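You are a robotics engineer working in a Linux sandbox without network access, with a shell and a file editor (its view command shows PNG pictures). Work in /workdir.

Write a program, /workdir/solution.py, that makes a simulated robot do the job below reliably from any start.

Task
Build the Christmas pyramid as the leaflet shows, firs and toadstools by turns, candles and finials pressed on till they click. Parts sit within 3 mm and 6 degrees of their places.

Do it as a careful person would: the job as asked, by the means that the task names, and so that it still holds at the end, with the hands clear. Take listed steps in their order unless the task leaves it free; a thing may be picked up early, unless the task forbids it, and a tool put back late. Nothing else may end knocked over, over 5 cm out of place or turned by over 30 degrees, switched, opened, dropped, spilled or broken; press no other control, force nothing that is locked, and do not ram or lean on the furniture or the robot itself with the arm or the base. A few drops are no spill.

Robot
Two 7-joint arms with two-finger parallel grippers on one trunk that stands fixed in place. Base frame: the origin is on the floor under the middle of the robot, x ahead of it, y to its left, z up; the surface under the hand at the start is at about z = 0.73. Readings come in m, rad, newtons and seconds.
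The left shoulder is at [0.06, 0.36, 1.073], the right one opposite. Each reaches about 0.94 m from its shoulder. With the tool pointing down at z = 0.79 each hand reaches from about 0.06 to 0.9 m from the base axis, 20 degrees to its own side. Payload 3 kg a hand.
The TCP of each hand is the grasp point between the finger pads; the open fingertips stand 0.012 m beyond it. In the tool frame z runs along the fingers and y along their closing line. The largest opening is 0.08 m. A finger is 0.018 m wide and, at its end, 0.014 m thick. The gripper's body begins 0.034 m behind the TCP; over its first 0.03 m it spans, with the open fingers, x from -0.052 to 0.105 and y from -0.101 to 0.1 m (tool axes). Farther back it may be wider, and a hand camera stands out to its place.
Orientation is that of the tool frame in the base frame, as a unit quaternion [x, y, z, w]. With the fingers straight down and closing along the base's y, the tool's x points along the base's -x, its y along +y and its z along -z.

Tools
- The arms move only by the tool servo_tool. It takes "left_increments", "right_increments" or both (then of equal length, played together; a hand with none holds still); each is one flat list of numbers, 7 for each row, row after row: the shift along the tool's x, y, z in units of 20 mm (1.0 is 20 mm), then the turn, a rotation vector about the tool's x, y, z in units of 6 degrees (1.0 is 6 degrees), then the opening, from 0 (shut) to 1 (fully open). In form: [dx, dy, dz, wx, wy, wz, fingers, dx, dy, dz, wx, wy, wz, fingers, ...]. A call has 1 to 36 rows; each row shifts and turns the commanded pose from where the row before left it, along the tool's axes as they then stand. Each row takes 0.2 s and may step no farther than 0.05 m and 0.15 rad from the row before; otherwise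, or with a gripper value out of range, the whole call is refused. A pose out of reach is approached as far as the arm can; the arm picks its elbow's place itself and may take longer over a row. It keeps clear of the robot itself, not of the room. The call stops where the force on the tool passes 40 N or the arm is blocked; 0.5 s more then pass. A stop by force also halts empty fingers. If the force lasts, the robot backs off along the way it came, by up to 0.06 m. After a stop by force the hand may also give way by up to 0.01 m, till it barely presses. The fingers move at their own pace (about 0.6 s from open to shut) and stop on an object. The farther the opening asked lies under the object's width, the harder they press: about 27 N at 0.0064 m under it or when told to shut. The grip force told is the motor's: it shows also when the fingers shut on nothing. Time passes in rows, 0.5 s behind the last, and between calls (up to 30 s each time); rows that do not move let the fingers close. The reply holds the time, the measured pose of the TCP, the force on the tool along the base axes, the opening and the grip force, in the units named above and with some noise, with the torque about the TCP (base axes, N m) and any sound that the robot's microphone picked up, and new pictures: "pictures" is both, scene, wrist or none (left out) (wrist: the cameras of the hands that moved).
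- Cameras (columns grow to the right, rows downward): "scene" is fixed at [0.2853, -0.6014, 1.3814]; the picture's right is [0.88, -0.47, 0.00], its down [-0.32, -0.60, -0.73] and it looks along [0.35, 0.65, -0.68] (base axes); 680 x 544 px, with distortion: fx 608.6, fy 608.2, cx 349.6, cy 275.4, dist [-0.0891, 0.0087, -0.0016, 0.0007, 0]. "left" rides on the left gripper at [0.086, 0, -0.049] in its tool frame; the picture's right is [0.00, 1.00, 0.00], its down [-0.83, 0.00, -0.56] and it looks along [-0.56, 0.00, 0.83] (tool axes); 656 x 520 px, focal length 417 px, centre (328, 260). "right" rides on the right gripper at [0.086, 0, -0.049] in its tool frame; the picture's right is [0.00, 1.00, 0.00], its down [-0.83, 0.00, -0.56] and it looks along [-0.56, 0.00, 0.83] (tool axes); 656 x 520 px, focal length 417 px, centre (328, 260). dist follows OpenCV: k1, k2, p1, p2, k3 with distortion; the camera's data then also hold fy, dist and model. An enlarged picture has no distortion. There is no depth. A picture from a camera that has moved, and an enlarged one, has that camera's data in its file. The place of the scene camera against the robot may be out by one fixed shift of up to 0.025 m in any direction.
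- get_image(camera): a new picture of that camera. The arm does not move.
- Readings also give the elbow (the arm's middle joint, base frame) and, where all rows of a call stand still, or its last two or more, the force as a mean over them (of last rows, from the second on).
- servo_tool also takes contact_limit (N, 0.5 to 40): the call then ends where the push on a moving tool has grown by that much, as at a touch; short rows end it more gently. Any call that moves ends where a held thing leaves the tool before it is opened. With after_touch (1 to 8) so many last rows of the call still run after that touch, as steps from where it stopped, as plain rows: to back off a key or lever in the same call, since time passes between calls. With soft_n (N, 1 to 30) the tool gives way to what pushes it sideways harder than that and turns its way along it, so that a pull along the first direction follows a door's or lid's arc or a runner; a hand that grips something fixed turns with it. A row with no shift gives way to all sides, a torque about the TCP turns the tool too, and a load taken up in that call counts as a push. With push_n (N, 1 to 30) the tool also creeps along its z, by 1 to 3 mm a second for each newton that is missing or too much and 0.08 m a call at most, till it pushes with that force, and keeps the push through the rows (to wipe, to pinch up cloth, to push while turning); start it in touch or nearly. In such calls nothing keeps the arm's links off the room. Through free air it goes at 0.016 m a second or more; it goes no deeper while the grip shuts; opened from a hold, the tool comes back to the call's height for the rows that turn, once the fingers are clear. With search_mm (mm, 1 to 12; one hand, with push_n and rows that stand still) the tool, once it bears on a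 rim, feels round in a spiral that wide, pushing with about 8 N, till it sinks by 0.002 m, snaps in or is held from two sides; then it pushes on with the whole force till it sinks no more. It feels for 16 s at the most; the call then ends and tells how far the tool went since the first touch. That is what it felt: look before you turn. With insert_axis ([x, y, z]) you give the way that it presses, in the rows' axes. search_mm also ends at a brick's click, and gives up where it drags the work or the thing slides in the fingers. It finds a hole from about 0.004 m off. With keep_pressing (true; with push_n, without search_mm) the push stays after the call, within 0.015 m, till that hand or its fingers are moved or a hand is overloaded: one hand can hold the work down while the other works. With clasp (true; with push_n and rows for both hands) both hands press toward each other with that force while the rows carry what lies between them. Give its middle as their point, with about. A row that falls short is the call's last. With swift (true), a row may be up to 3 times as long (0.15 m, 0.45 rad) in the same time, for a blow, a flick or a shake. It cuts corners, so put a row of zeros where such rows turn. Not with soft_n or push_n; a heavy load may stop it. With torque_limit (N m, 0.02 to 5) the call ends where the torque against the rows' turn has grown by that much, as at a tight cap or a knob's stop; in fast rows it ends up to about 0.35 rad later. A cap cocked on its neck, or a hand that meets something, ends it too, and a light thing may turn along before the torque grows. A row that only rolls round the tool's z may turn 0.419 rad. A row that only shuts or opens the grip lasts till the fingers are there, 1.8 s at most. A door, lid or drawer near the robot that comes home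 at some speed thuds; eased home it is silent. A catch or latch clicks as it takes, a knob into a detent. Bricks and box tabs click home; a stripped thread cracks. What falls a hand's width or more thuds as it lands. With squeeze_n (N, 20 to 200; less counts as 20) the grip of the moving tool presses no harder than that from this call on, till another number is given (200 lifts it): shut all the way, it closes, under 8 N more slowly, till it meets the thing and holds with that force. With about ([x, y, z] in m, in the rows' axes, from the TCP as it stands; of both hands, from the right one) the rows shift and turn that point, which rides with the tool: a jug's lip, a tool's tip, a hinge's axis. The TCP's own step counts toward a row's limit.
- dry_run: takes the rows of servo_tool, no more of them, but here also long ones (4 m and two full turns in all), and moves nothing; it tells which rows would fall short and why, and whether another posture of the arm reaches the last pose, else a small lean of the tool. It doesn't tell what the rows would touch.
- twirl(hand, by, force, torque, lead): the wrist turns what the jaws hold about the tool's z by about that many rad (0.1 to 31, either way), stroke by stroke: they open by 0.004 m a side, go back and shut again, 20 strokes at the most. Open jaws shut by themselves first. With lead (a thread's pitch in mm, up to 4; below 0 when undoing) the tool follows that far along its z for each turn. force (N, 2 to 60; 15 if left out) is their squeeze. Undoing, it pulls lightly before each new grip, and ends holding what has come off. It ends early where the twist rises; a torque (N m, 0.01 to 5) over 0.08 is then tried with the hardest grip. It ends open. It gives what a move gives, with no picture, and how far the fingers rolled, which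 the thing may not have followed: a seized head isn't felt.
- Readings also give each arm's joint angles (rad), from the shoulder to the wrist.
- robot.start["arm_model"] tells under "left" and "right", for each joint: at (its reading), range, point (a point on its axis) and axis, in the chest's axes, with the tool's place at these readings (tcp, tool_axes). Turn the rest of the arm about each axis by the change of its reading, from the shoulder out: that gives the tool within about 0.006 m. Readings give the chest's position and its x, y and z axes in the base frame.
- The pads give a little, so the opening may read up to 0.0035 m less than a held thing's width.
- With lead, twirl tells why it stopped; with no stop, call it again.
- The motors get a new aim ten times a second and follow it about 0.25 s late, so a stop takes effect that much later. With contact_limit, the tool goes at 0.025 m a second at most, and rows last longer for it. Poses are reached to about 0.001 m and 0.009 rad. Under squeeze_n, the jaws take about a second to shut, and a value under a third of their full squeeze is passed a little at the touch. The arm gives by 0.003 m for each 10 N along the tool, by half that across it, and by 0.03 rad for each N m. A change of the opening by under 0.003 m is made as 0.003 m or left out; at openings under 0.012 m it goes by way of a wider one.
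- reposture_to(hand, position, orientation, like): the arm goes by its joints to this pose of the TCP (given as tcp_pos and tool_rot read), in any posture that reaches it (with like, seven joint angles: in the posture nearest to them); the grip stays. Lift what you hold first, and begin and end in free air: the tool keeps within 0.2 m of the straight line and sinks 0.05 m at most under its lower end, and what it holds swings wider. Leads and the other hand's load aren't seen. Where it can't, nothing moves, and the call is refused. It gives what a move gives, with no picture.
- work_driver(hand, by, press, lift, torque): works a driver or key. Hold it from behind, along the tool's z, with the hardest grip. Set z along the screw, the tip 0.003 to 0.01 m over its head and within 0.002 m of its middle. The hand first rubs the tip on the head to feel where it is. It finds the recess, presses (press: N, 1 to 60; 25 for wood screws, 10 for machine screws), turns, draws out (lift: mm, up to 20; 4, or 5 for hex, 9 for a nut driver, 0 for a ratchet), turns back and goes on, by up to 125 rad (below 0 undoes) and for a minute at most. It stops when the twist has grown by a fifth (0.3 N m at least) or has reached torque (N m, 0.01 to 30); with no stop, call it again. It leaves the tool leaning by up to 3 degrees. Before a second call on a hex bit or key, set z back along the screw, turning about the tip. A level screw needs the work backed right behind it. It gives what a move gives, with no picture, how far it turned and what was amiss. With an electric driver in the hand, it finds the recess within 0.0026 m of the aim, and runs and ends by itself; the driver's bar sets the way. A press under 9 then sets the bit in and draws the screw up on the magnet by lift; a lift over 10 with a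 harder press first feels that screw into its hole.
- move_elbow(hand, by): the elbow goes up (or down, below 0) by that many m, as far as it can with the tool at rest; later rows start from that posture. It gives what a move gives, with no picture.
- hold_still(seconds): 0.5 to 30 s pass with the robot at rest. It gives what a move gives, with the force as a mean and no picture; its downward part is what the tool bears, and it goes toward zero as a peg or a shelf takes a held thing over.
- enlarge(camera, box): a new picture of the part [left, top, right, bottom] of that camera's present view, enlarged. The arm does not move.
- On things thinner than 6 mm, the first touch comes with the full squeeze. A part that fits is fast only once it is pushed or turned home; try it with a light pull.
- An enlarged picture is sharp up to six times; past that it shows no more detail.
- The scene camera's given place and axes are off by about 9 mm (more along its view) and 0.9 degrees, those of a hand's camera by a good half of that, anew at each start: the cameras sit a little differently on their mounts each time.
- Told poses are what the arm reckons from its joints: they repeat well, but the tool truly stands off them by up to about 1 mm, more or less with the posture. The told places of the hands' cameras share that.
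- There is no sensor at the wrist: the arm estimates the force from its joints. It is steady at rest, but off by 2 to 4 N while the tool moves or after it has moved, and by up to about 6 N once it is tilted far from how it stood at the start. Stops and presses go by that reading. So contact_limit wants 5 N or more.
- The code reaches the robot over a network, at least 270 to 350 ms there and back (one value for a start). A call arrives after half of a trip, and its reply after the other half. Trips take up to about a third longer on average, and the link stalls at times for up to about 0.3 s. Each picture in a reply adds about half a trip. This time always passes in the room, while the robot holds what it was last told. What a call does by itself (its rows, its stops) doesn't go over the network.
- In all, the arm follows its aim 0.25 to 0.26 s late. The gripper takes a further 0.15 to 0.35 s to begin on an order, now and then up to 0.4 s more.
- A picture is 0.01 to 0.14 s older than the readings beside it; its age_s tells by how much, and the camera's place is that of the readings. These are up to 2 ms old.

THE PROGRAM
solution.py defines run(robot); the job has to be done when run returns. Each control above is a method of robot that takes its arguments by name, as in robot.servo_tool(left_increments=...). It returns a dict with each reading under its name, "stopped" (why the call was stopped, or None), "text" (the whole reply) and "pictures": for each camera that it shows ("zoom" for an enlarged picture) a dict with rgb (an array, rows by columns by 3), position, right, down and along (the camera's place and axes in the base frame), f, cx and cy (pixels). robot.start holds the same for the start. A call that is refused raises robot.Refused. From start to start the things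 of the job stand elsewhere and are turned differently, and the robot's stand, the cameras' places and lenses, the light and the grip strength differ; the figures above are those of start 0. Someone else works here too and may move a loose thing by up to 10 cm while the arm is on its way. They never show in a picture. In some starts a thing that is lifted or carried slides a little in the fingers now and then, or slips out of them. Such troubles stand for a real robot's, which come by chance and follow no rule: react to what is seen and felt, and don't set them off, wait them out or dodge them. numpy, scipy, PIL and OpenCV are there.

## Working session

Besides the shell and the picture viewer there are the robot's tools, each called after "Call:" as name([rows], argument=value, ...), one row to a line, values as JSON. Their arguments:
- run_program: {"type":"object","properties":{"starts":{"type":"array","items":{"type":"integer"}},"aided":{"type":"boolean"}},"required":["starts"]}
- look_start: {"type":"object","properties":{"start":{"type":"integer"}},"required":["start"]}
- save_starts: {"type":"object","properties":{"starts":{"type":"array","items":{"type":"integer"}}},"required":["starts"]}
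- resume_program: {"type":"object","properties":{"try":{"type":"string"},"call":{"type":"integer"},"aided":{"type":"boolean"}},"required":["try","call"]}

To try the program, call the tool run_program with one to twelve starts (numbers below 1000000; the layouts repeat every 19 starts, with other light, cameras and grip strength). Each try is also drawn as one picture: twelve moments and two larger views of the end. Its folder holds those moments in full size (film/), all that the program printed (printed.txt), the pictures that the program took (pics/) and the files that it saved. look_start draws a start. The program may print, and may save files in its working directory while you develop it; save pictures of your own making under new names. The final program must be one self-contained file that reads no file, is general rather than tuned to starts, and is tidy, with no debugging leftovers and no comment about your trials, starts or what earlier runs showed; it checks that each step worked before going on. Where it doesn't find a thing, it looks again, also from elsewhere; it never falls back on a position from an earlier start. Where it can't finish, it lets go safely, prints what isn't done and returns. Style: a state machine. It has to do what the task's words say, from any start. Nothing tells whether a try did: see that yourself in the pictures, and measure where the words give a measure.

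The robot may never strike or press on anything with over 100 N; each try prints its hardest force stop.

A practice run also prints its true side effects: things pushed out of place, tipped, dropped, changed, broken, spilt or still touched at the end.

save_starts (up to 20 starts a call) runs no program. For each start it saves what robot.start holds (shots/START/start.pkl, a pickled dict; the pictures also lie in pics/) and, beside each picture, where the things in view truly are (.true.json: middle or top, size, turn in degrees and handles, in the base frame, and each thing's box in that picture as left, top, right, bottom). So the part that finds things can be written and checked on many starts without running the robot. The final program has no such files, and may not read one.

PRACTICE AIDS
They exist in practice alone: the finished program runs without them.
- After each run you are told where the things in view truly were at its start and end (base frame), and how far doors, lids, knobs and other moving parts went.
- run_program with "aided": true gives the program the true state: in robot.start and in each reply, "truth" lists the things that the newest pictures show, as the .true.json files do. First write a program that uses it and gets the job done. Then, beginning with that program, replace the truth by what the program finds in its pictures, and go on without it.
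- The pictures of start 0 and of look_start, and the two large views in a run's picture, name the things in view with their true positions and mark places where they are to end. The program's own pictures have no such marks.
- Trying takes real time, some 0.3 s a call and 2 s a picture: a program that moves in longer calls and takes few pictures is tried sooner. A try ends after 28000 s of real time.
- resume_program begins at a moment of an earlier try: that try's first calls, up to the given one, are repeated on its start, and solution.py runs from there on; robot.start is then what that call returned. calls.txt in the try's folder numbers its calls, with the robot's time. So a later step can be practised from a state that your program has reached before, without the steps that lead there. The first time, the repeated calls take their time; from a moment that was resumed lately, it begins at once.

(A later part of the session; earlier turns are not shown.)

View /workdir/view/a.png

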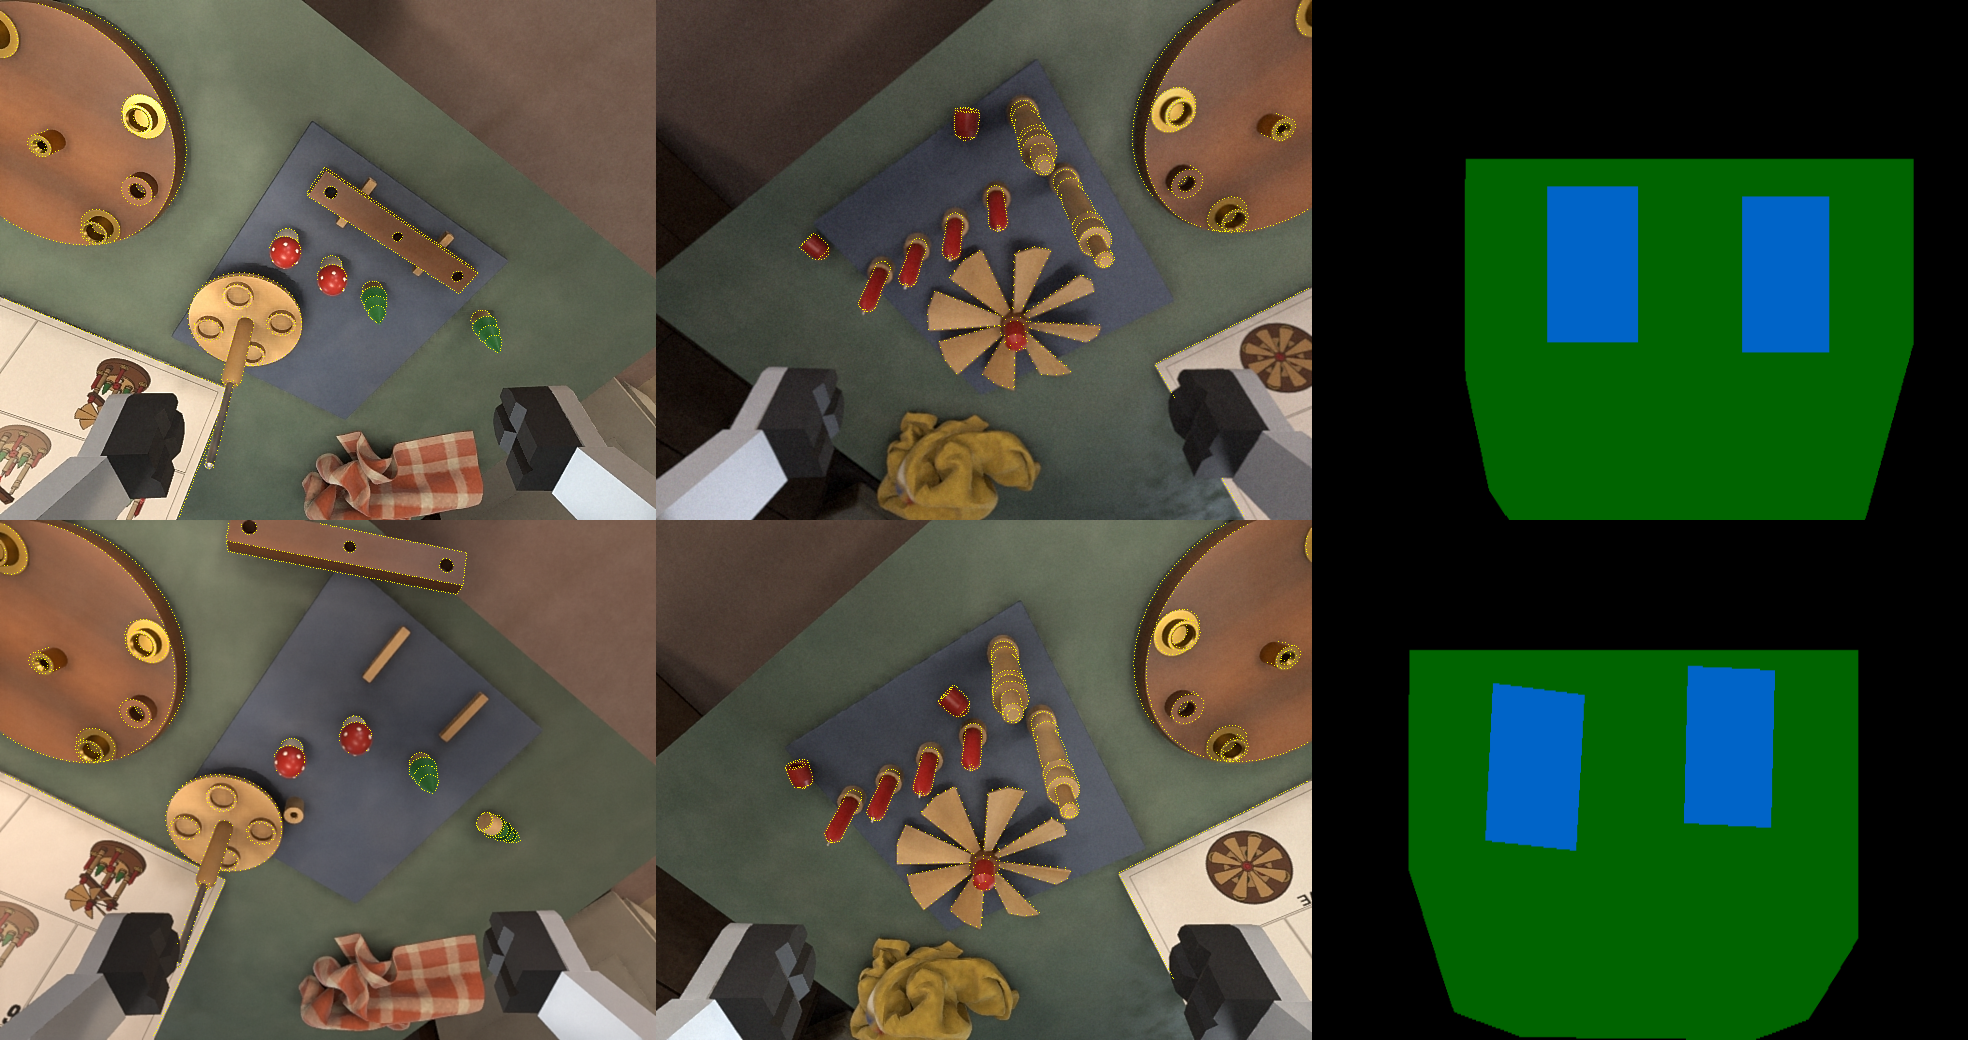

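```bash
cd /workdir && wc -l src/*.py && cat src/a_geom.py src/b_parts.py
```

```text
  258 src/a_geom.py
  112 src/b_parts.py
  320 src/c_fit.py
  189 src/d_find.py
  137 src/e_arm.py
   76 src/g_hand.py
 1092 total
import functools
import itertools
import math

import cv2
import numpy as np
from scipy.spatial.transform import Rotation

MM = 1e-3
DEG = math.pi / 180
UP = np.array([0.0, 0.0, 1.0])
HANDS = ("left", "right")
PLAIN, RED, GREEN, WOOD, BROWN, WHITE, BOARD, TABLE = range(8)


# ------------------------------------------------------------------ poses

def unit(v):
    v = np.asarray(v, float)
    return v / (np.linalg.norm(v, axis=-1, keepdims=True) + 1e-12)


def norm(v):
    return np.linalg.norm(v, axis=-1)


def turn(rotvec):
    return Rotation.from_rotvec(rotvec).as_matrix()


def rotvec(matrix):
    return Rotation.from_matrix(matrix).as_rotvec()


def pose(p=(0, 0, 0), rot=None):
    """A 4 x 4 pose from a position and a rotation matrix."""
    t = np.eye(4)
    t[:3, 3] = p
    if rot is not None:
        t[:3, :3] = rot
    return t


def inverse(t):
    out = np.zeros_like(t)
    back = np.swapaxes(t[..., :3, :3], -1, -2)
    out[..., :3, :3] = back
    out[..., :3, 3] = -(back @ t[..., :3, 3:])[..., 0]
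    out[..., 3, 3] = 1
    return out


def apply(t, points):
    return np.asarray(points, float) @ t[:3, :3].T + t[:3, 3]


def shifted(t, step):
    out = np.array(t, float)
    out[..., :3, 3] += step
    return out


def spin(angle):
    return pose(rot=turn(UP * angle))


def heading(angle):
    return np.array([math.cos(angle), math.sin(angle), 0.0])


def yaw_of(t):
    return math.atan2(t[1, 0], t[0, 0])


def wrap(angle, period=2 * math.pi):
    return (angle + period / 2) % period - period / 2


def angle_between(a, b):
    return math.atan2(norm(np.cross(a, b)), np.dot(a, b))


def aligning(a, b):
    """The least rotation that brings the direction a to b."""
    axis = np.cross(a, b)
    if norm(axis) < 1e-9:
        axis = np.cross(a, (1.0, 0.0, 0.0) if abs(a[0]) < 0.9 else (0.0, 1.0, 0.0))
    return turn(unit(axis) * angle_between(a, b))


def blend(a, b, share):
    """The pose at that share of the straight way from a to b."""
    rot = a[:3, :3] @ turn(rotvec(a[:3, :3].T @ b[:3, :3]) * share)
    return pose(a[:3, 3] + (b[:3, 3] - a[:3, 3]) * share, rot)


def apart(a, b):
    """Distance and angle between two poses."""
    return norm(a[:3, 3] - b[:3, 3]), norm(rotvec(a[:3, :3].T @ b[:3, :3]))


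# ------------------------------------------------------------------ shapes

class Shape:
    """A rigid thing made of turned solids and prisms; it is described in mm and kept in m."""

    def __init__(self):
        self.cones = np.zeros((0, 6))      # x, y, r0, z0, r1, z1
        self.outlined = np.zeros(0, bool)  # cones whose outline is looked for
        self.blocks = []                   # the normals and offsets of each one's faces
        self.pieces = []                   # the corners of convex pieces that cover it all
        self.creases = np.zeros((0, 13))   # point, tangent, the two faces' normals, sharp
        self.skin = np.zeros((0, 7))       # point, normal, colour

    def lathe(self, profile, at=(0, 0), faint=()):
        """Adds a turned solid: rows of radius, height and the colour from there on, bottom first."""
        rz = np.array([row[:2] for row in profile], float) * MM
        centre = np.array([at[0], at[1], 0]) * MM
        step = np.diff(rz, axis=0)
        normals = unit(np.column_stack([step[:, 1], -step[:, 0]]))
        colours = list(itertools.accumulate((row[2:] for row in profile), lambda a, b: b or a))
        rows = [[*centre[:2], *a, *b] for a, b in zip(rz, rz[1:])]
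        self.cones = np.vstack([self.cones, rows])
        rim = np.array([heading(k * math.pi / 10) for k in range(20)])
        self.pieces += [np.vstack([centre + rim * r + UP * z for r, z in (a, b)])
                        for a, b in zip(rz, rz[1:]) if b[1] > a[1]]
        self.outlined = np.r_[self.outlined, normals[:, 0] > 0.2]
        for i in range(1, len(rz) - 1):
            if i in faint or rz[i, 0] < 1.5 * MM:
                continue
            out = self.ring(rz[i, 0], 0.8 * MM)
            sharp = normals[i - 1] @ normals[i] < 0.8 or colours[i - 1] != colours[i]
            self.add_creases(centre + out * rz[i, 0] + UP * rz[i, 1], np.cross(UP, out),
                             out * normals[i - 1, 0] + UP * normals[i - 1, 1],
                             out * normals[i, 0] + UP * normals[i, 1], sharp)
        pitch = max(2.2 * MM, rz[:, 0].max() / 9)
        for a, d, n, colour in zip(rz, step, normals, colours):
            count = int(round(norm(d) / pitch)) if colour and colour[0] != PLAIN else 0
            for k in range(count):
                r, z = a + d * (k + 0.5) / count
                out = self.ring(r, pitch)
                self.add_skin(centre + out * r + UP * z, out * n[0] + UP * n[1], colour[0])
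        return self

    def prism(self, outline, z0, z1, colour=PLAIN, frame=np.eye(4), edged=True):
        """Adds a convex outline, listed anticlockwise, drawn out from z0 to z1 in the given frame."""
        rot, origin = frame[:3, :3], frame[:3, 3] / MM
        low, high = (np.array([(x, y, z) for x, y in outline]) @ rot.T + origin for z in (z0, z1))
        up = rot[:, 2]
        sides = unit(np.cross(np.roll(low, -1, 0) - low, up))
        normals = np.vstack([sides, up, -up])
        self.blocks.append((normals, np.sum(normals * np.vstack([low, high[:1], low[:1]]), 1) * MM))
        self.pieces.append(np.vstack([low, high]) * MM)
        for i in range(len(low) if edged else 0):
            self.line(low[i - 1], low[i], sides[i - 1], -up)
            self.line(high[i - 1], high[i], sides[i - 1], up)
            self.line(low[i], high[i], sides[i - 1], sides[i])
        if colour != PLAIN:
            first, last = np.min(outline, 0), np.max(outline, 0)
            grid = first + (last - first) * (np.mgrid[:18, :6].reshape(2, -1).T + 0.5) / (18, 6)
            for z, side in ((z0, -1), (z1, 1)):
                points = (np.column_stack([grid, np.full(len(grid), z)]) @ rot.T + origin) * MM
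                inside = np.all(points @ sides.T < self.blocks[-1][1][:-2] - 1.5 * MM, 1)
                self.add_skin(points[inside], up * side, colour)
        return self

    def line(self, a, b, face, other, sharp=True):
        """Adds a straight edge between two faces."""
        a, b = np.array(a) * MM, np.array(b) * MM
        count = max(2, int(norm(b - a) / (0.8 * MM)))
        self.add_creases(a + np.outer((np.arange(count) + 0.5) / count, b - a), unit(b - a), face, other, sharp)
        return self

    def bare(self):
        """The same edges on a shape that hides nothing."""
        shape = Shape()
        shape.creases, shape.pieces = self.creases, self.pieces
        return shape

    @property
    def see_through(self):
        return not self.blocks and not len(self.cones)

    def add_creases(self, points, tangents, faces, others, sharp):
        parts = [np.broadcast_to(v, points.shape) for v in (points, tangents, faces, others)]
        self.creases = np.vstack([self.creases, np.column_stack(parts + [np.full(len(points), sharp)])])

    def add_skin(self, points, normals, colour):
        rows = [points, np.broadcast_to(normals, points.shape), np.full(len(points), colour)]
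        self.skin = np.vstack([self.skin, np.column_stack(rows)])

    @staticmethod
    def ring(radius, pitch):
        count = max(6, int(round(2 * math.pi * radius / pitch)))
        angles = (np.arange(count) + 0.5) * 2 * math.pi / count
        return np.column_stack([np.cos(angles), np.sin(angles), np.zeros(count)])

    def corners(self):
        return np.vstack(self.pieces)

    def ball(self):
        """Middle and radius of a ball round the whole shape."""
        low, high = self.corners.min(0), self.corners.max(0)
        return (low + high) / 2, norm(high - low) / 2

    def edges(self, eye):
        """Points of the edges that face the eye, their tangents, the way out, and which are outline."""
        c = self.creases
        ray = unit(eye - c[:, :3])
        a, b = np.sum(ray * c[:, 6:9], 1), np.sum(ray * c[:, 9:12], 1)
        rim = (a > 0) != (b > 0)
        keep = rim | ((np.minimum(a, b) > 0.06) & (c[:, 12] > 0))
        points, tangents, outs, rims = [c[keep, :3]], [c[keep, 3:6]], [c[keep, 6:9] + c[keep, 9:12]], [rim[keep]]
        for x, y, r0, z0, r1, z1 in self.cones[self.outlined]:
            slope = (r1 - r0) / (z1 - z0)
            cosine = (r0 + slope * (eye[2] - z0)) / max(math.hypot(eye[0] - x, eye[1] - y), 1e-9)
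            if abs(cosine) > 0.98:
                continue
            count = max(1, int(math.hypot(r1 - r0, z1 - z0) / (0.8 * MM)))
            for side in (-1, 1):
                out = heading(math.atan2(eye[1] - y, eye[0] - x) + side * math.acos(cosine))
                along = out * (r1 - r0) + UP * (z1 - z0)
                points.append(np.array([x, y, z0]) + out * r0 + np.outer((np.arange(count) + 0.5) / count, along))
                tangents.append(np.tile(unit(along), (count, 1)))
                outs.append(np.tile(out - UP * slope, (count, 1)))
                rims.append(np.ones(count, bool))
        return np.vstack(points), np.vstack(tangents), unit(np.vstack(outs)), np.concatenate(rims)

    def hides(self, points, eye):
        """Which of the points this shape hides from the eye; both are given in its own frame."""
        hidden = np.zeros(len(points), bool)
        d = eye - points
        with np.errstate(divide="ignore", invalid="ignore"):
            if len(self.cones):
                x, y, r0, z0, r1, z1 = self.cones.T
                px, py, pz = points[:, :1] - x, points[:, 1:2] - y, points[:, 2:]
                dx, dy, dz = d[:, :1], d[:, 1:2], d[:, 2:]
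                flat = np.abs(z1 - z0) < 1e-9
                t = (z0 - pz) / dz
                r = np.hypot(px + t * dx, py + t * dy)
                hit = flat & (t > 0) & (t < 1) & ((r - r0) * (r - r1) < 0)
                slope = (r1 - r0) / np.where(flat, 1, z1 - z0)
                here = r0 + slope * (pz - z0)
                qa = dx * dx + dy * dy - (slope * dz) ** 2
                qb = px * dx + py * dy - here * slope * dz
                root = np.sqrt(qb * qb - qa * (px * px + py * py - here * here))
                for t in ((-qb - root) / qa, (-qb + root) / qa):
                    z = pz + t * dz
                    hit |= ~flat & (t > 0) & (t < 1) & ((z - z0) * (z - z1) < 0)
                hidden |= hit.any(1)
            for normals, offsets in self.blocks:
                rate = d @ normals.T
                t = (offsets - points @ normals.T) / np.where(np.abs(rate) < 1e-12, 1e-12, rate)
                near, far = np.where(rate < -1e-12, t, 0).max(1), np.where(rate < -1e-12, 1, t).min(1)
                hidden |= np.maximum(near, 0) < np.minimum(far, 1)
        return hidden


# ------------------------------------------------------------------ the parts, in mm

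FOOT_TOP, DISC_TOP, SEAT_CIRCLE, SOCKET_CIRCLE, CUP_CIRCLE = 24, 28, 35, 72, 76
QUARTERS = [heading(math.pi / 4 + k * math.pi / 2) for k in range(4)]


def foot_shape():
    shape = Shape().lathe([(0, 0), (95, 0, BROWN), (96, 15), (92.7, 24), (0, 24)], faint=(2,))
    shape.lathe([(8, 24), (8, 44), (5.2, 44), (3.2, 41.5), (3.2, 24), (0, 24)])
    for side in (-1, 1):
        shape.lathe([(12, 24), (12, 38), (6.4, 38), (5.3, 36.8), (5.3, 24), (0, 24)],
                    (side * SOCKET_CIRCLE, 0), faint=(3,))
    for way in QUARTERS:
        shape.lathe([(14, 24), (16, 26), (10.5, 26), (10.5, 39), (8.7, 39), (7.3, 37), (7.3, 26), (0, 26)],
                    way * CUP_CIRCLE, faint=(2, 5))
    return shape


def turntable_shape():
    shape = Shape().lathe([(0, 0), (1.7, 0), (3, 1.5), (3, 22), (53, 22), (54, 23, WOOD), (54, 28), (8, 28),
                           (8, 100), (5, 106, PLAIN), (3, 106), (3, 176.5), (0.7, 178), (0, 178)])
    for way in QUARTERS:
        shape.lathe([(13.5, 28), (13.5, 34), (11.6, 34), (10.4, 32.8), (10.4, 28)], way * SEAT_CIRCLE, faint=(3,))
    return shape


def beam_shape():
    shape = Shape().prism([(-86, -13), (86, -13), (86, 13), (-86, 13)], 0, 12, BROWN)
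    for x, r in ((-SOCKET_CIRCLE, 5.25), (0, 4.35), (SOCKET_CIRCLE, 5.25)):
        shape.lathe([(r + 1, 12), (r, 12), (r, 0)], (x, 0))
    return shape


def vane_shape():
    shape = Shape().lathe([(0, 0), (14, 0), (14, 24), (10, 24, RED), (10, 44), (5, 49), (0, 49)])
    for k in range(8):
        frame = spin(k * math.pi / 4) @ pose(UP * 14.2 * MM, turn((25 * DEG, 0, 0)))
        shape.prism([(12, -4.1), (80, -19), (84.2, 0), (80, 19), (12, 4.1)], -0.6, 1, WOOD, frame)
    return shape


def leaflet_shape():
    frame = pose(rot=turn((0, 25 * DEG, 0)) @ np.array([[0, 0, -1], [-1, 0, 0], [0, 1, 0]]))
    return Shape().prism([(-210, 0), (210, 0), (210, 292), (-210, 292)], -1, 0, WHITE, frame)


def stack(*rows, at=(0, 0)):
    """Balls along an upright line; each row gives a radius and the first and last height of its middles."""
    return [(at[0], at[1], z, r) for r, z0, z1 in rows for z in np.linspace(z0, z1, 1 + math.ceil((z1 - z0) / r))]


def disc(radius, z, r):
    """Balls that fill a level disc."""
    rings = np.arange(radius - r, 0, -2 * r)
    return [(*(way[:2] * ring), z, r) for ring in rings for way in Shape.ring(ring, 1.5 * r)]


class Kind:
    """A kind of part: its looks, the balls that stand for it in clearance checks, how it can lie and be held.

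    rests are the tilts (degrees) at which it can rest, each with its lift (mm) off the ground.
    grips are heights on its axis with its width there, the best first. plug is how deep it goes in.
    period is the turn after which it looks the same, and mark the colour by which it is first spotted.
    """

    def __init__(self, name, count, shape, mark, balls, rests, grips=(), plug=0, period=None, clicks=False):
        self.name, self.count, self.shape, self.mark, self.clicks = name, count, shape, mark, clicks
        self.skin = np.random.default_rng(0).permutation(shape.skin)
        self.heart = self.skin[self.skin[:, 6] == mark, :3].mean(0)
        self.balls = np.array(balls, float) * MM
        self.rests = [(tilt * DEG, lift * MM) for tilt, lift in rests]
        self.grips = [(height * MM, width * MM) for height, width in grips]
        self.plug = plug * MM
        self.period = period and period * DEG
        self.middle, self.size = shape.ball


FOOT = Kind("foot", 1, foot_shape(), BROWN,
            disc(97, 13, 12) + stack((9, 28, 36))
            + [ball for way in QUARTERS for ball in stack((13, 27, 29), at=way * CUP_CIRCLE)]
            + [ball for side in (-1, 1) for ball in stack((13, 28, 28), at=(side * SOCKET_CIRCLE, 0))],
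            [(0, 0)], [(35, 16)], period=180)
TURNTABLE = Kind("turntable", 1, turntable_shape(), WOOD,
                 disc(55, 27.5, 6.5) + stack((3.5, 3, 20), (8.5, 34, 99), (3.5, 108, 175)),
                 [(0, 0), (23, 0), (108.8, 0)], [(154, 6), (88, 16), (64, 16)], plug=20, period=90)
FIR = Kind("fir", 2, Shape().lathe([(0, 0, WOOD), (9, 0), (10, 1), (10, 15, GREEN), (12.4, 15), (6.9, 28), (10.5, 28),
                                    (5, 40), (8, 40), (0.8, 56), (0, 56)]), GREEN,
           stack((10.5, 8, 8), (12.5, 16, 16), (10.5, 29, 29), (8, 41, 41), (4, 52, 52)),
           [(0, 0), (98.5, 0)], [(21, 24.8)], plug=6)
TOADSTOOL = Kind("toadstool", 2, Shape().lathe([(0, 0, WHITE), (9, 0), (10, 1), (10, 9), (7, 24, RED), (13.4, 24),
                                                (13.4, 30), (10.5, 38), (3.7, 43), (0, 43)], faint=(3, 6, 7)), RED,
                 stack((10.5, 8, 8), (13.7, 27, 30)), [(0, 0), (82, 0)], [(27, 26.8)], plug=6)
PILLAR = Kind("pillar", 2, Shape().lathe([(0, 0, WOOD), (3.5, 0), (5, 1.5), (5, 13), (9.5, 13), (9.5, 27), (7.5, 30),
                                          (9.8, 35), (7.5, 40), (9, 53), (9.3, 68), (9, 83), (7.5, 96), (9.8, 101),
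                                          (7.5, 106), (9.5, 109), (9.5, 123), (5, 123), (5, 145), (3, 147), (0, 147)]),
              WOOD, stack((5.5, 5, 5), (10.5, 18, 117), (5.5, 128, 143)),
              [(0, 1), (90, 0)], [(117, 19), (68, 18.6)], plug=13)
CANDLE = Kind("candle", 4, Shape().lathe([(0, 0, RED), (5.8, 0), (7, 1.5), (7, 62), (1.5, 70), (0, 70)]), RED,
              stack((7.5, 6, 62), (3, 71, 71)), [(0, 0), (90, 0)], [(53, 14), (38, 14)], plug=13, clicks=True)
BEAM = Kind("beam", 1, beam_shape(), BROWN, [(x, y, 6, 7.5) for x in np.linspace(-80, 80, 17) for y in (-7, 7)],
            [(0, 8), (0, 0)], [(6, 26)], plug=54, period=180)
FINIAL = Kind("finial", 2, Shape().lathe([(0, 12), (5, 12), (5, 1.3), (6.3, 0, RED), (9.5, 0), (9.5, 13), (8, 19),
                                          (2.5, 23), (0, 23)], faint=(1, 2)), RED,
              stack((10, 7, 13)), [(0, 0), (90, 0), (104, 0)], [(10.5, 19), (14, 19)], plug=12, clicks=True)
VANE = Kind("vane wheel", 1, vane_shape(), RED,
            stack((15, 10, 12), (10.5, 30, 40)) + disc(54, 14, 6) + disc(86, 14, 9)[:70],
            [(0, 10), (0, 0)], [(36, 20)], plug=20, period=45)
LEAFLET = Kind("leaflet", 1, leaflet_shape(), WHITE,
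               [(0.423 * s + 15, y, 0.906 * s - 7, 20) for s in np.linspace(8, 290, 15) for y in np.linspace(-204, 204, 20)],
               [(0, 0)], period=360)
```

```bash
cd /workdir && cat src/c_fit.py
```

```text
# ------------------------------------------------------------------ seeing

LENS = pose((0.086, 0.0, -0.0491), unit([[0, 1, 0], [-0.82696, 0, -0.56228], [-0.56228, 0, 0.82696]]).T)
FOCAL, MIDDLE = 416.9, np.array([328.0, 260.0])
TABLE_HUE = np.array([-0.055, -0.195])
HUES = {RED: ((0.85, 0.05), (1.6, -0.05), 0.2), GREEN: ((-0.38, -0.22), (-0.72, -0.55), 0.12),
        WOOD: ((0.29, -0.16), (0.43, -0.42), 0.055), BROWN: ((0.31, 0.01), (0.52, -0.26), 0.05),
        WHITE: ((0.13, 0.09), (0.17, 0.05), 0.05), BOARD: ((0.01, 0.31), (0.05, 0.25), 0.055),
        TABLE: ((-0.01, -0.01), (0.0, 0.01), 0.05)}
OPPONENT = np.array([[1, 1, 1], [3, -3, 0], [1.5, 1.5, -3]], np.float32) / 3


class View:
    """A picture of a hand's camera. mount is how the camera really sits against its told place."""

    def __init__(self, picture, hand, opening, mount=np.eye(4), cast=None):
        self.hand, self.opening = hand, opening
        self.rgb = np.asarray(picture["rgb"])
        axes = np.column_stack([picture["right"], picture["down"], picture["along"]])
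        self.told = pose(picture["position"], Rotation.from_matrix(axes).as_matrix())
        self.tool = self.told @ inverse(LENS)
        self.pose = self.told @ mount
        self.f = picture["f"]
        self.centre = np.array([picture["cx"], picture["cy"]]) - 0.5
        self.size = np.array(self.rgb.shape[1::-1])
        self.image = cv2.GaussianBlur(self.rgb.astype(np.float32) @ OPPONENT.T, (0, 0), 0.8)
        self.maps = {}
        self.fingers = Body(finger_shape(round(opening / MM)), self.tool)
        logs = np.log(cv2.GaussianBlur(self.rgb.astype(np.float32), (0, 0), 1) + 4)
        self.hues = logs[..., ::2] - logs[..., 1:2]
        self.cast = self.table_hue() if cast is None else cast

    def table_hue(self):
        """The hue of the green table top in this camera and light: the logs of red and of blue over green."""
        hues, hue = self.hues[::4, ::4].reshape(-1, 2), TABLE_HUE
        for spread in (0.08, 0.06, 0.05, 0.04, 0.03, 0.03):
            hue = np.average(hues, 0, np.exp(-0.5 * (norm(hues - hue) / spread) ** 2) + 1e-9)
        return hue

    def colours(self):
        """For each pixel, how likely each of the colours is."""
        hues, odds = self.hues - self.cast.astype(np.float32), np.full(self.hues.shape[:2] + (8,), 0.08, np.float32)
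        for colour, (a, b, spread) in HUES.items():
            off, way = hues - np.float32(a), np.float32(b) - np.float32(a)
            off -= np.clip(off @ way / (way @ way), 0, 1)[..., None] * way
            odds[..., colour] = np.exp(-0.5 * (off[..., 0] ** 2 + off[..., 1] ** 2) / spread ** 2)
        return odds / odds.sum(2, keepdims=True)

    def uncovered(self, bodies):
        """1 for the pixels in which neither the fingers nor any of the bodies show, else 0."""
        mask = np.ones(self.rgb.shape[:2], np.uint8)
        for body in [self.fingers, *bodies]:
            for piece in body.shape.pieces:
                points = apply(body.pose, piece)
                points = points[(points - self.eye) @ self.pose[:3, 2] > 0.01]
                if len(points) > 2:
                    cv2.fillConvexPoly(mask, cv2.convexHull(np.round(self.project(points)).astype(np.int32)), 0)
        return cv2.erode(mask, np.ones((3, 3), np.uint8))

    def lookup(self, image, points, *channels):
        """The image's values where the points show; 0 for those outside of it."""
        pixels = self.project(points)
        x, y = np.moveaxis(np.clip(pixels + 0.5, 0, self.size - 1).astype(np.int32), -1, 0)
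        return image[(y, x, *channels)] * self.inside(pixels, 0)

    @property
    def eye(self):
        return self.pose[:3, 3]

    def project(self, points):
        d = (points - self.eye) @ self.pose[:3, :3]
        return self.f * d[..., :2] / np.maximum(d[..., 2:], 1e-3) + self.centre

    def inside(self, pixels, border=3):
        return np.all((pixels > border) & (pixels < self.size - 1 - border), axis=-1)

    def rays(self, pixels):
        d = (np.asarray(pixels, float) - self.centre) / self.f
        return np.concatenate([d, np.ones_like(d[..., :1])], -1) @ self.pose[:3, :3].T

    def on_level(self, pixels, z):
        d = self.rays(pixels)
        return self.eye + d * (z - self.eye[2]) / np.minimum(d[..., 2:], -1e-3)

    @staticmethod
    def read(image, pixels):
        flat = pixels.reshape(-1, 2).astype(np.float32)
        padded = np.vstack([flat, np.zeros((-len(flat) % 256 or 256, 2), np.float32)]).reshape(-1, 256, 2)
        out = cv2.remap(image, padded, None, cv2.INTER_LINEAR, borderMode=cv2.BORDER_REPLICATE)
        return out.reshape(-1, *image.shape[2:])[:len(flat)].reshape(pixels.shape[:-1] + image.shape[2:])

    def grain(self, blur):
        """Direction and strength of the edges at every pixel, as a doubled angle."""
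        if blur not in self.maps:
            level = cv2.blur(self.image[..., 0], (5, 5))[..., None] + 20
            gx = cv2.Sobel(self.image, cv2.CV_32F, 1, 0, scale=1 / 8) / level
            gy = cv2.Sobel(self.image, cv2.CV_32F, 0, 1, scale=1 / 8) / level
            xx, yy, xy = (gx * gx).sum(2), (gy * gy).sum(2), (gx * gy).sum(2)
            doubled = np.dstack([xx - yy, 2 * xy]) / (xx + yy + 0.035 ** 2)[..., None]
            self.maps[blur] = cv2.GaussianBlur(doubled, (0, 0), blur)
        return self.maps[blur]

    def profiles(self, pixels, normals, reach):
        """Along each normal: the places of the edges and how much each is worth."""
        steps = np.arange(-reach - 2, reach + 3, dtype=float)
        line = pixels[:, None] + normals[:, None] * steps[:, None]
        side = normals[:, None, ::-1] * (1, -1)
        values = sum(self.read(self.image, line + side * k) for k in (-1.5, 0, 1.5)) / 3
        slope = norm(values[:, 2:] - values[:, :-2]) / 2
        left, mid, right = slope[:, :-2], slope[:, 1:-1], slope[:, 2:]
        strength = mid / (values[:, 2:-2, 0] + 20)
        worth = ((mid > left) & (mid >= right)) * strength ** 2 / (strength ** 2 + 0.025 ** 2)
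        worth *= 0.5 + 0.5 * np.minimum(1, strength / 0.12)
        return steps[2:-2] + np.clip((right - left) / np.maximum(4 * mid - 2 * left - 2 * right, 1e-6), -1, 1), worth


class Body:
    """A shape at a pose."""

    def __init__(self, shape, at):
        self.shape, self.pose = shape, np.array(at, float)

    def hides(self, points, eye):
        back = inverse(self.pose)
        points, eye = apply(back, points), apply(back, eye)
        middle, radius = self.shape.ball
        d = eye - points
        share = np.clip(np.sum((middle - points) * d, 1) / np.sum(d * d, 1), 0, 1)
        near = norm(points + d * share[:, None] - middle) < radius
        hidden = np.zeros(len(points), bool)
        if near.any():
            hidden[near] = self.shape.hides(points[near], eye)
        return hidden


def unhidden(points, eye, bodies):
    seen = np.ones(len(points), bool)
    for body in bodies:
        if seen.any():
            seen[seen] = ~body.hides(points[seen], eye)
    return seen


def visible_edges(body, view, others, most=400):
    """The body's edge points that the view shows: in its own frame, with their normals in the picture."""
    local, tangents, outs, rims = body.shape.edges(apply(inverse(body.pose), view.eye))
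    points = apply(body.pose, local)
    pixels = view.project(points)
    keep = np.flatnonzero(view.inside(pixels))
    keep = keep[::max(1, len(keep) // (2 * most))]
    lifted = points[keep] + outs[keep] @ body.pose[:3, :3].T * 0.15 * MM
    screens = [body] + [b for b in others if b is not body] + [view.fingers] * (not body.shape.see_through)
    keep = keep[unhidden(lifted, view.eye, screens)]
    along = view.project(points[keep] + tangents[keep] @ body.pose[:3, :3].T * 0.1 * MM) - pixels[keep]
    length = np.cumsum(norm(along) / 0.1 * 0.8)
    if len(keep):
        pick = np.diff(np.r_[-1, length // max(2.5, length[-1] / most)]) > 0
        keep, along = keep[pick], along[pick]
    return local[keep], unit(along[:, ::-1] * (1, -1)), rims[keep]


def edge_scores(body, views, poses, others=(), blur=1.5):
    """How well the pictures' edges agree with each of the poses, which lie near the body's."""
    total, count = np.zeros(len(poses)), 0
    for view in views:
        local, n, _ = visible_edges(body, view, others, most=150)
        if len(local):
            pixels = view.project(local @ np.swapaxes(poses[:, :3, :3], 1, 2) + poses[:, None, :3, 3])
            doubled = np.column_stack([n[:, 0] ** 2 - n[:, 1] ** 2, 2 * n[:, 0] * n[:, 1]])
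            total += np.sum(np.sum(view.read(view.grain(blur), pixels) * doubled, 2) * view.inside(pixels, 0), 1)
            count += len(local)
    return total / max(count, 1)


class Play:
    """How far a pose may be off: shifts (mm) and turns (degrees) along a frame's axes, about its origin."""

    def __init__(self, frame, shifts, turns):
        self.pivot = frame[:3, 3].copy()
        self.basis = np.zeros((6, 6))
        self.basis[:3, :3] = frame[:3, :3] * np.multiply(shifts, MM)
        self.basis[3:, 3:] = frame[:3, :3] * np.multiply(turns, DEG)

    def motion(self, amounts):
        twist = self.basis @ amounts
        rot = turn(twist[3:])
        return pose(self.pivot - rot @ self.pivot + twist[:3], rot)

    def effect(self, points, gradients):
        return np.hstack([gradients, np.cross(points - self.pivot, gradients)]) @ self.basis


class Fit:
    """Moves bodies and views, each within its play, till the bodies' edges lie on those in the pictures.

    plays pairs a list of bodies or views that move as one with their Play. A play of views with
    local set acts in each camera's own frame: that is the camera's seat on its mount.
    """

    def __init__(self, pairs, plays, others=(), reach=4 * MM, local=None):
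        self.pairs, self.plays, self.local = pairs, plays, local
        self.amounts = np.zeros((len(plays), 6))
        self.first = {item: item.pose for items, _ in plays for item in items}
        self.others = list(dict.fromkeys(list(others) + [body for body, _ in pairs]))
        self.support, self.counts = {}, {}
        for share in (1, 0.35, 0):
            self.descend([self.observe(body, view, reach * share) for body, view in pairs])

    def observe(self, body, view, reach):
        local, normals, _ = visible_edges(body, view, self.others)
        points = apply(body.pose, local)
        self.counts[body, view], self.support[body, view] = len(local), 0.0
        if len(local) < 4:
            return None
        pixels = view.project(points)
        width = int(np.clip(reach * view.f / np.median(norm(points - view.eye)), 4, 40))
        return (body, view, local, normals, pixels, width) + view.profiles(pixels, normals, width)

    def descend(self, found):
        for share in (1, 0.7, 0.5, 0.35, 0.25, 0.18):
            matrix, vector = np.eye(self.amounts.size), -self.amounts.ravel()
            for body, view, local, normals, first, width, places, worth in filter(None, found):
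                points = apply(body.pose, local)
                pixels = view.project(points)
                miss = places - np.sum((pixels - first) * normals, 1)[:, None]
                spread = max(0.9, width * share / 2)
                odds = worth * np.exp(-0.5 * (miss / spread) ** 2)
                mass = odds.sum(1)
                weight = mass / (mass + 0.15)
                self.support[body, view] = float(np.mean(np.max((np.abs(miss) < 1.3) * worth, 1) > 0.15))
                depth = (points - view.eye) @ view.pose[:3, 2]
                lean = -np.sum(normals * (pixels - view.centre), 1)
                gradients = np.column_stack([normals * view.f, lean]) / depth[:, None] @ view.pose[:3, :3].T
                rows = np.hstack([self.effect(k, body, view, points, gradients) for k in range(len(self.plays))])
                weight *= min(1.0, 60 / len(local)) / (0.3 + 0.2 * spread) ** 2
                matrix += rows.T @ (rows * weight[:, None])
                vector += rows.T @ (weight * np.sum(odds * miss, 1) / (mass + 1e-9))
            self.covariance = np.linalg.inv(matrix)
            self.amounts += (self.covariance @ vector).reshape(-1, 6)
            self.place()

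    def effect(self, k, body, view, points, gradients):
        items, play = self.plays[k]
        if (body in items) == (view in items):
            return np.zeros((len(points), 6))
        if body in items:
            return play.effect(points, gradients)
        if play is self.local:
            return -play.effect(apply(inverse(view.pose), points), gradients @ view.pose[:3, :3])
        return -play.effect(points, gradients)

    def place(self):
        for item, first in self.first.items():
            item.pose = first
        for (items, play), amounts in zip(self.plays, self.amounts):
            motion = play.motion(amounts)
            for item in items:
                item.pose = item.pose @ motion if play is self.local else motion @ item.pose

    def quality(self, body, views=None):
        """The share of the body's edge points that have an edge of a picture on them."""
        keys = [key for key in self.counts if key[0] is body and (views is None or key[1] in views)]
        return sum(self.support[k] * self.counts[k] for k in keys) / (sum(self.counts[k] for k in keys) + 6)


@functools.lru_cache(maxsize=None)
def finger_shape(opening):
    """The fingers in the tool's frame, with the edges of their pads that the hand's camera sees."""
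    shape, front = Shape(), (1, 0, 0)
    for side in (-1, 1):
        def at(y):
            return side * (opening / 2 + y)

        shape.line((8.75, at(1), -6), (8.75, at(8), -6), front, -UP)
        shape.line((-8.75, at(1), -5.9), (-8.75, at(7.5), -5.9), (-1, 0, 0), -UP)
        shape.line((8.75, at(8.54), -5), (8.75, at(8.54), 7), front, front)
        shape.line((8.75, at(13.4), -5), (8.75, at(13.3), 7), front, (0, side, 0))
        shape.line((7, at(2), 10.28), (7, at(12), 10.28), front, UP)
        for outline in ([(0, -6), (13.8, -6), (13.8, 10), (0, 10)], [(14, -34), (28, -34), (15, -6), (7, -6)]):
            shape.prism([(at(y), z) for y, z in outline][::side], -8.75, 8.75,
                        frame=pose(rot=np.eye(3)[[2, 0, 1]]), edged=False)
    return shape


def calibrate(views, foot):
    """Finds how one camera sits on its mount, from the fingers and the foot; gives that and how well they fit."""
    def seat(mount):
        for view in views:
            view.pose = view.told @ mount

    pads = {view: Body(view.fingers.shape.bare(), view.tool) for view in views}
    pairs = [(pad, view) for view, pad in pads.items()]
    steps = np.mgrid[-12:13:1.5, -12:13:1.5, -22:23:2.5].reshape(3, -1).T * MM
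    seat(np.eye(4))
    scores = sum(edge_scores(pad, [view], shifted(np.tile(pad.pose, (len(steps), 1, 1)), -steps @ view.told[:3, :3].T),
                             blur=3) for pad, view in pairs)
    seat(pose(steps[np.argmax(scores)]))
    sliding = Play(np.eye(4), 5, 0)
    Fit(pairs, [(views, sliding)], local=sliding, reach=1.5 * MM)
    rough, grasp_point, results = inverse(views[0].told) @ views[0].pose, inverse(LENS)[:3, 3], []
    for lean in [(0, 0)] + [tuple(0.9 * heading(k * math.pi / 3)[:2]) for k in range(6)]:
        seat(pose(grasp_point) @ pose(rot=turn((lean[0] * DEG, lean[1] * DEG, 0))) @ pose(-grasp_point) @ rough)
        for view, pad in pads.items():
            pad.pose = view.tool
        trial, seating = Body(foot.shape, foot.pose), Play(np.eye(4), 4, 0.6)
        plays = [(views, seating), ([trial], Play(trial.pose, (6, 6, 1), (0.05, 0.05, 4)))]
        plays += [([view, pad], Play(view.tool, 0.5, 0.06)) for view, pad in pads.items()]
        fit = Fit(pairs + [(trial, view) for view in views], plays, local=seating, reach=6 * MM)
        mount = inverse(views[0].told) @ fit.first[views[0]] @ seating.motion(fit.amounts[0])
        quality = min(fit.quality(trial), np.mean([fit.quality(pad) for pad in pads.values()]) + 0.25)
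        results.append((quality, mount, trial))
        if quality > 0.82:
            break
    quality, mount, trial = max(results, key=lambda result: result[0])
    seat(mount)
    foot.pose = trial.pose
    return mount, quality
```

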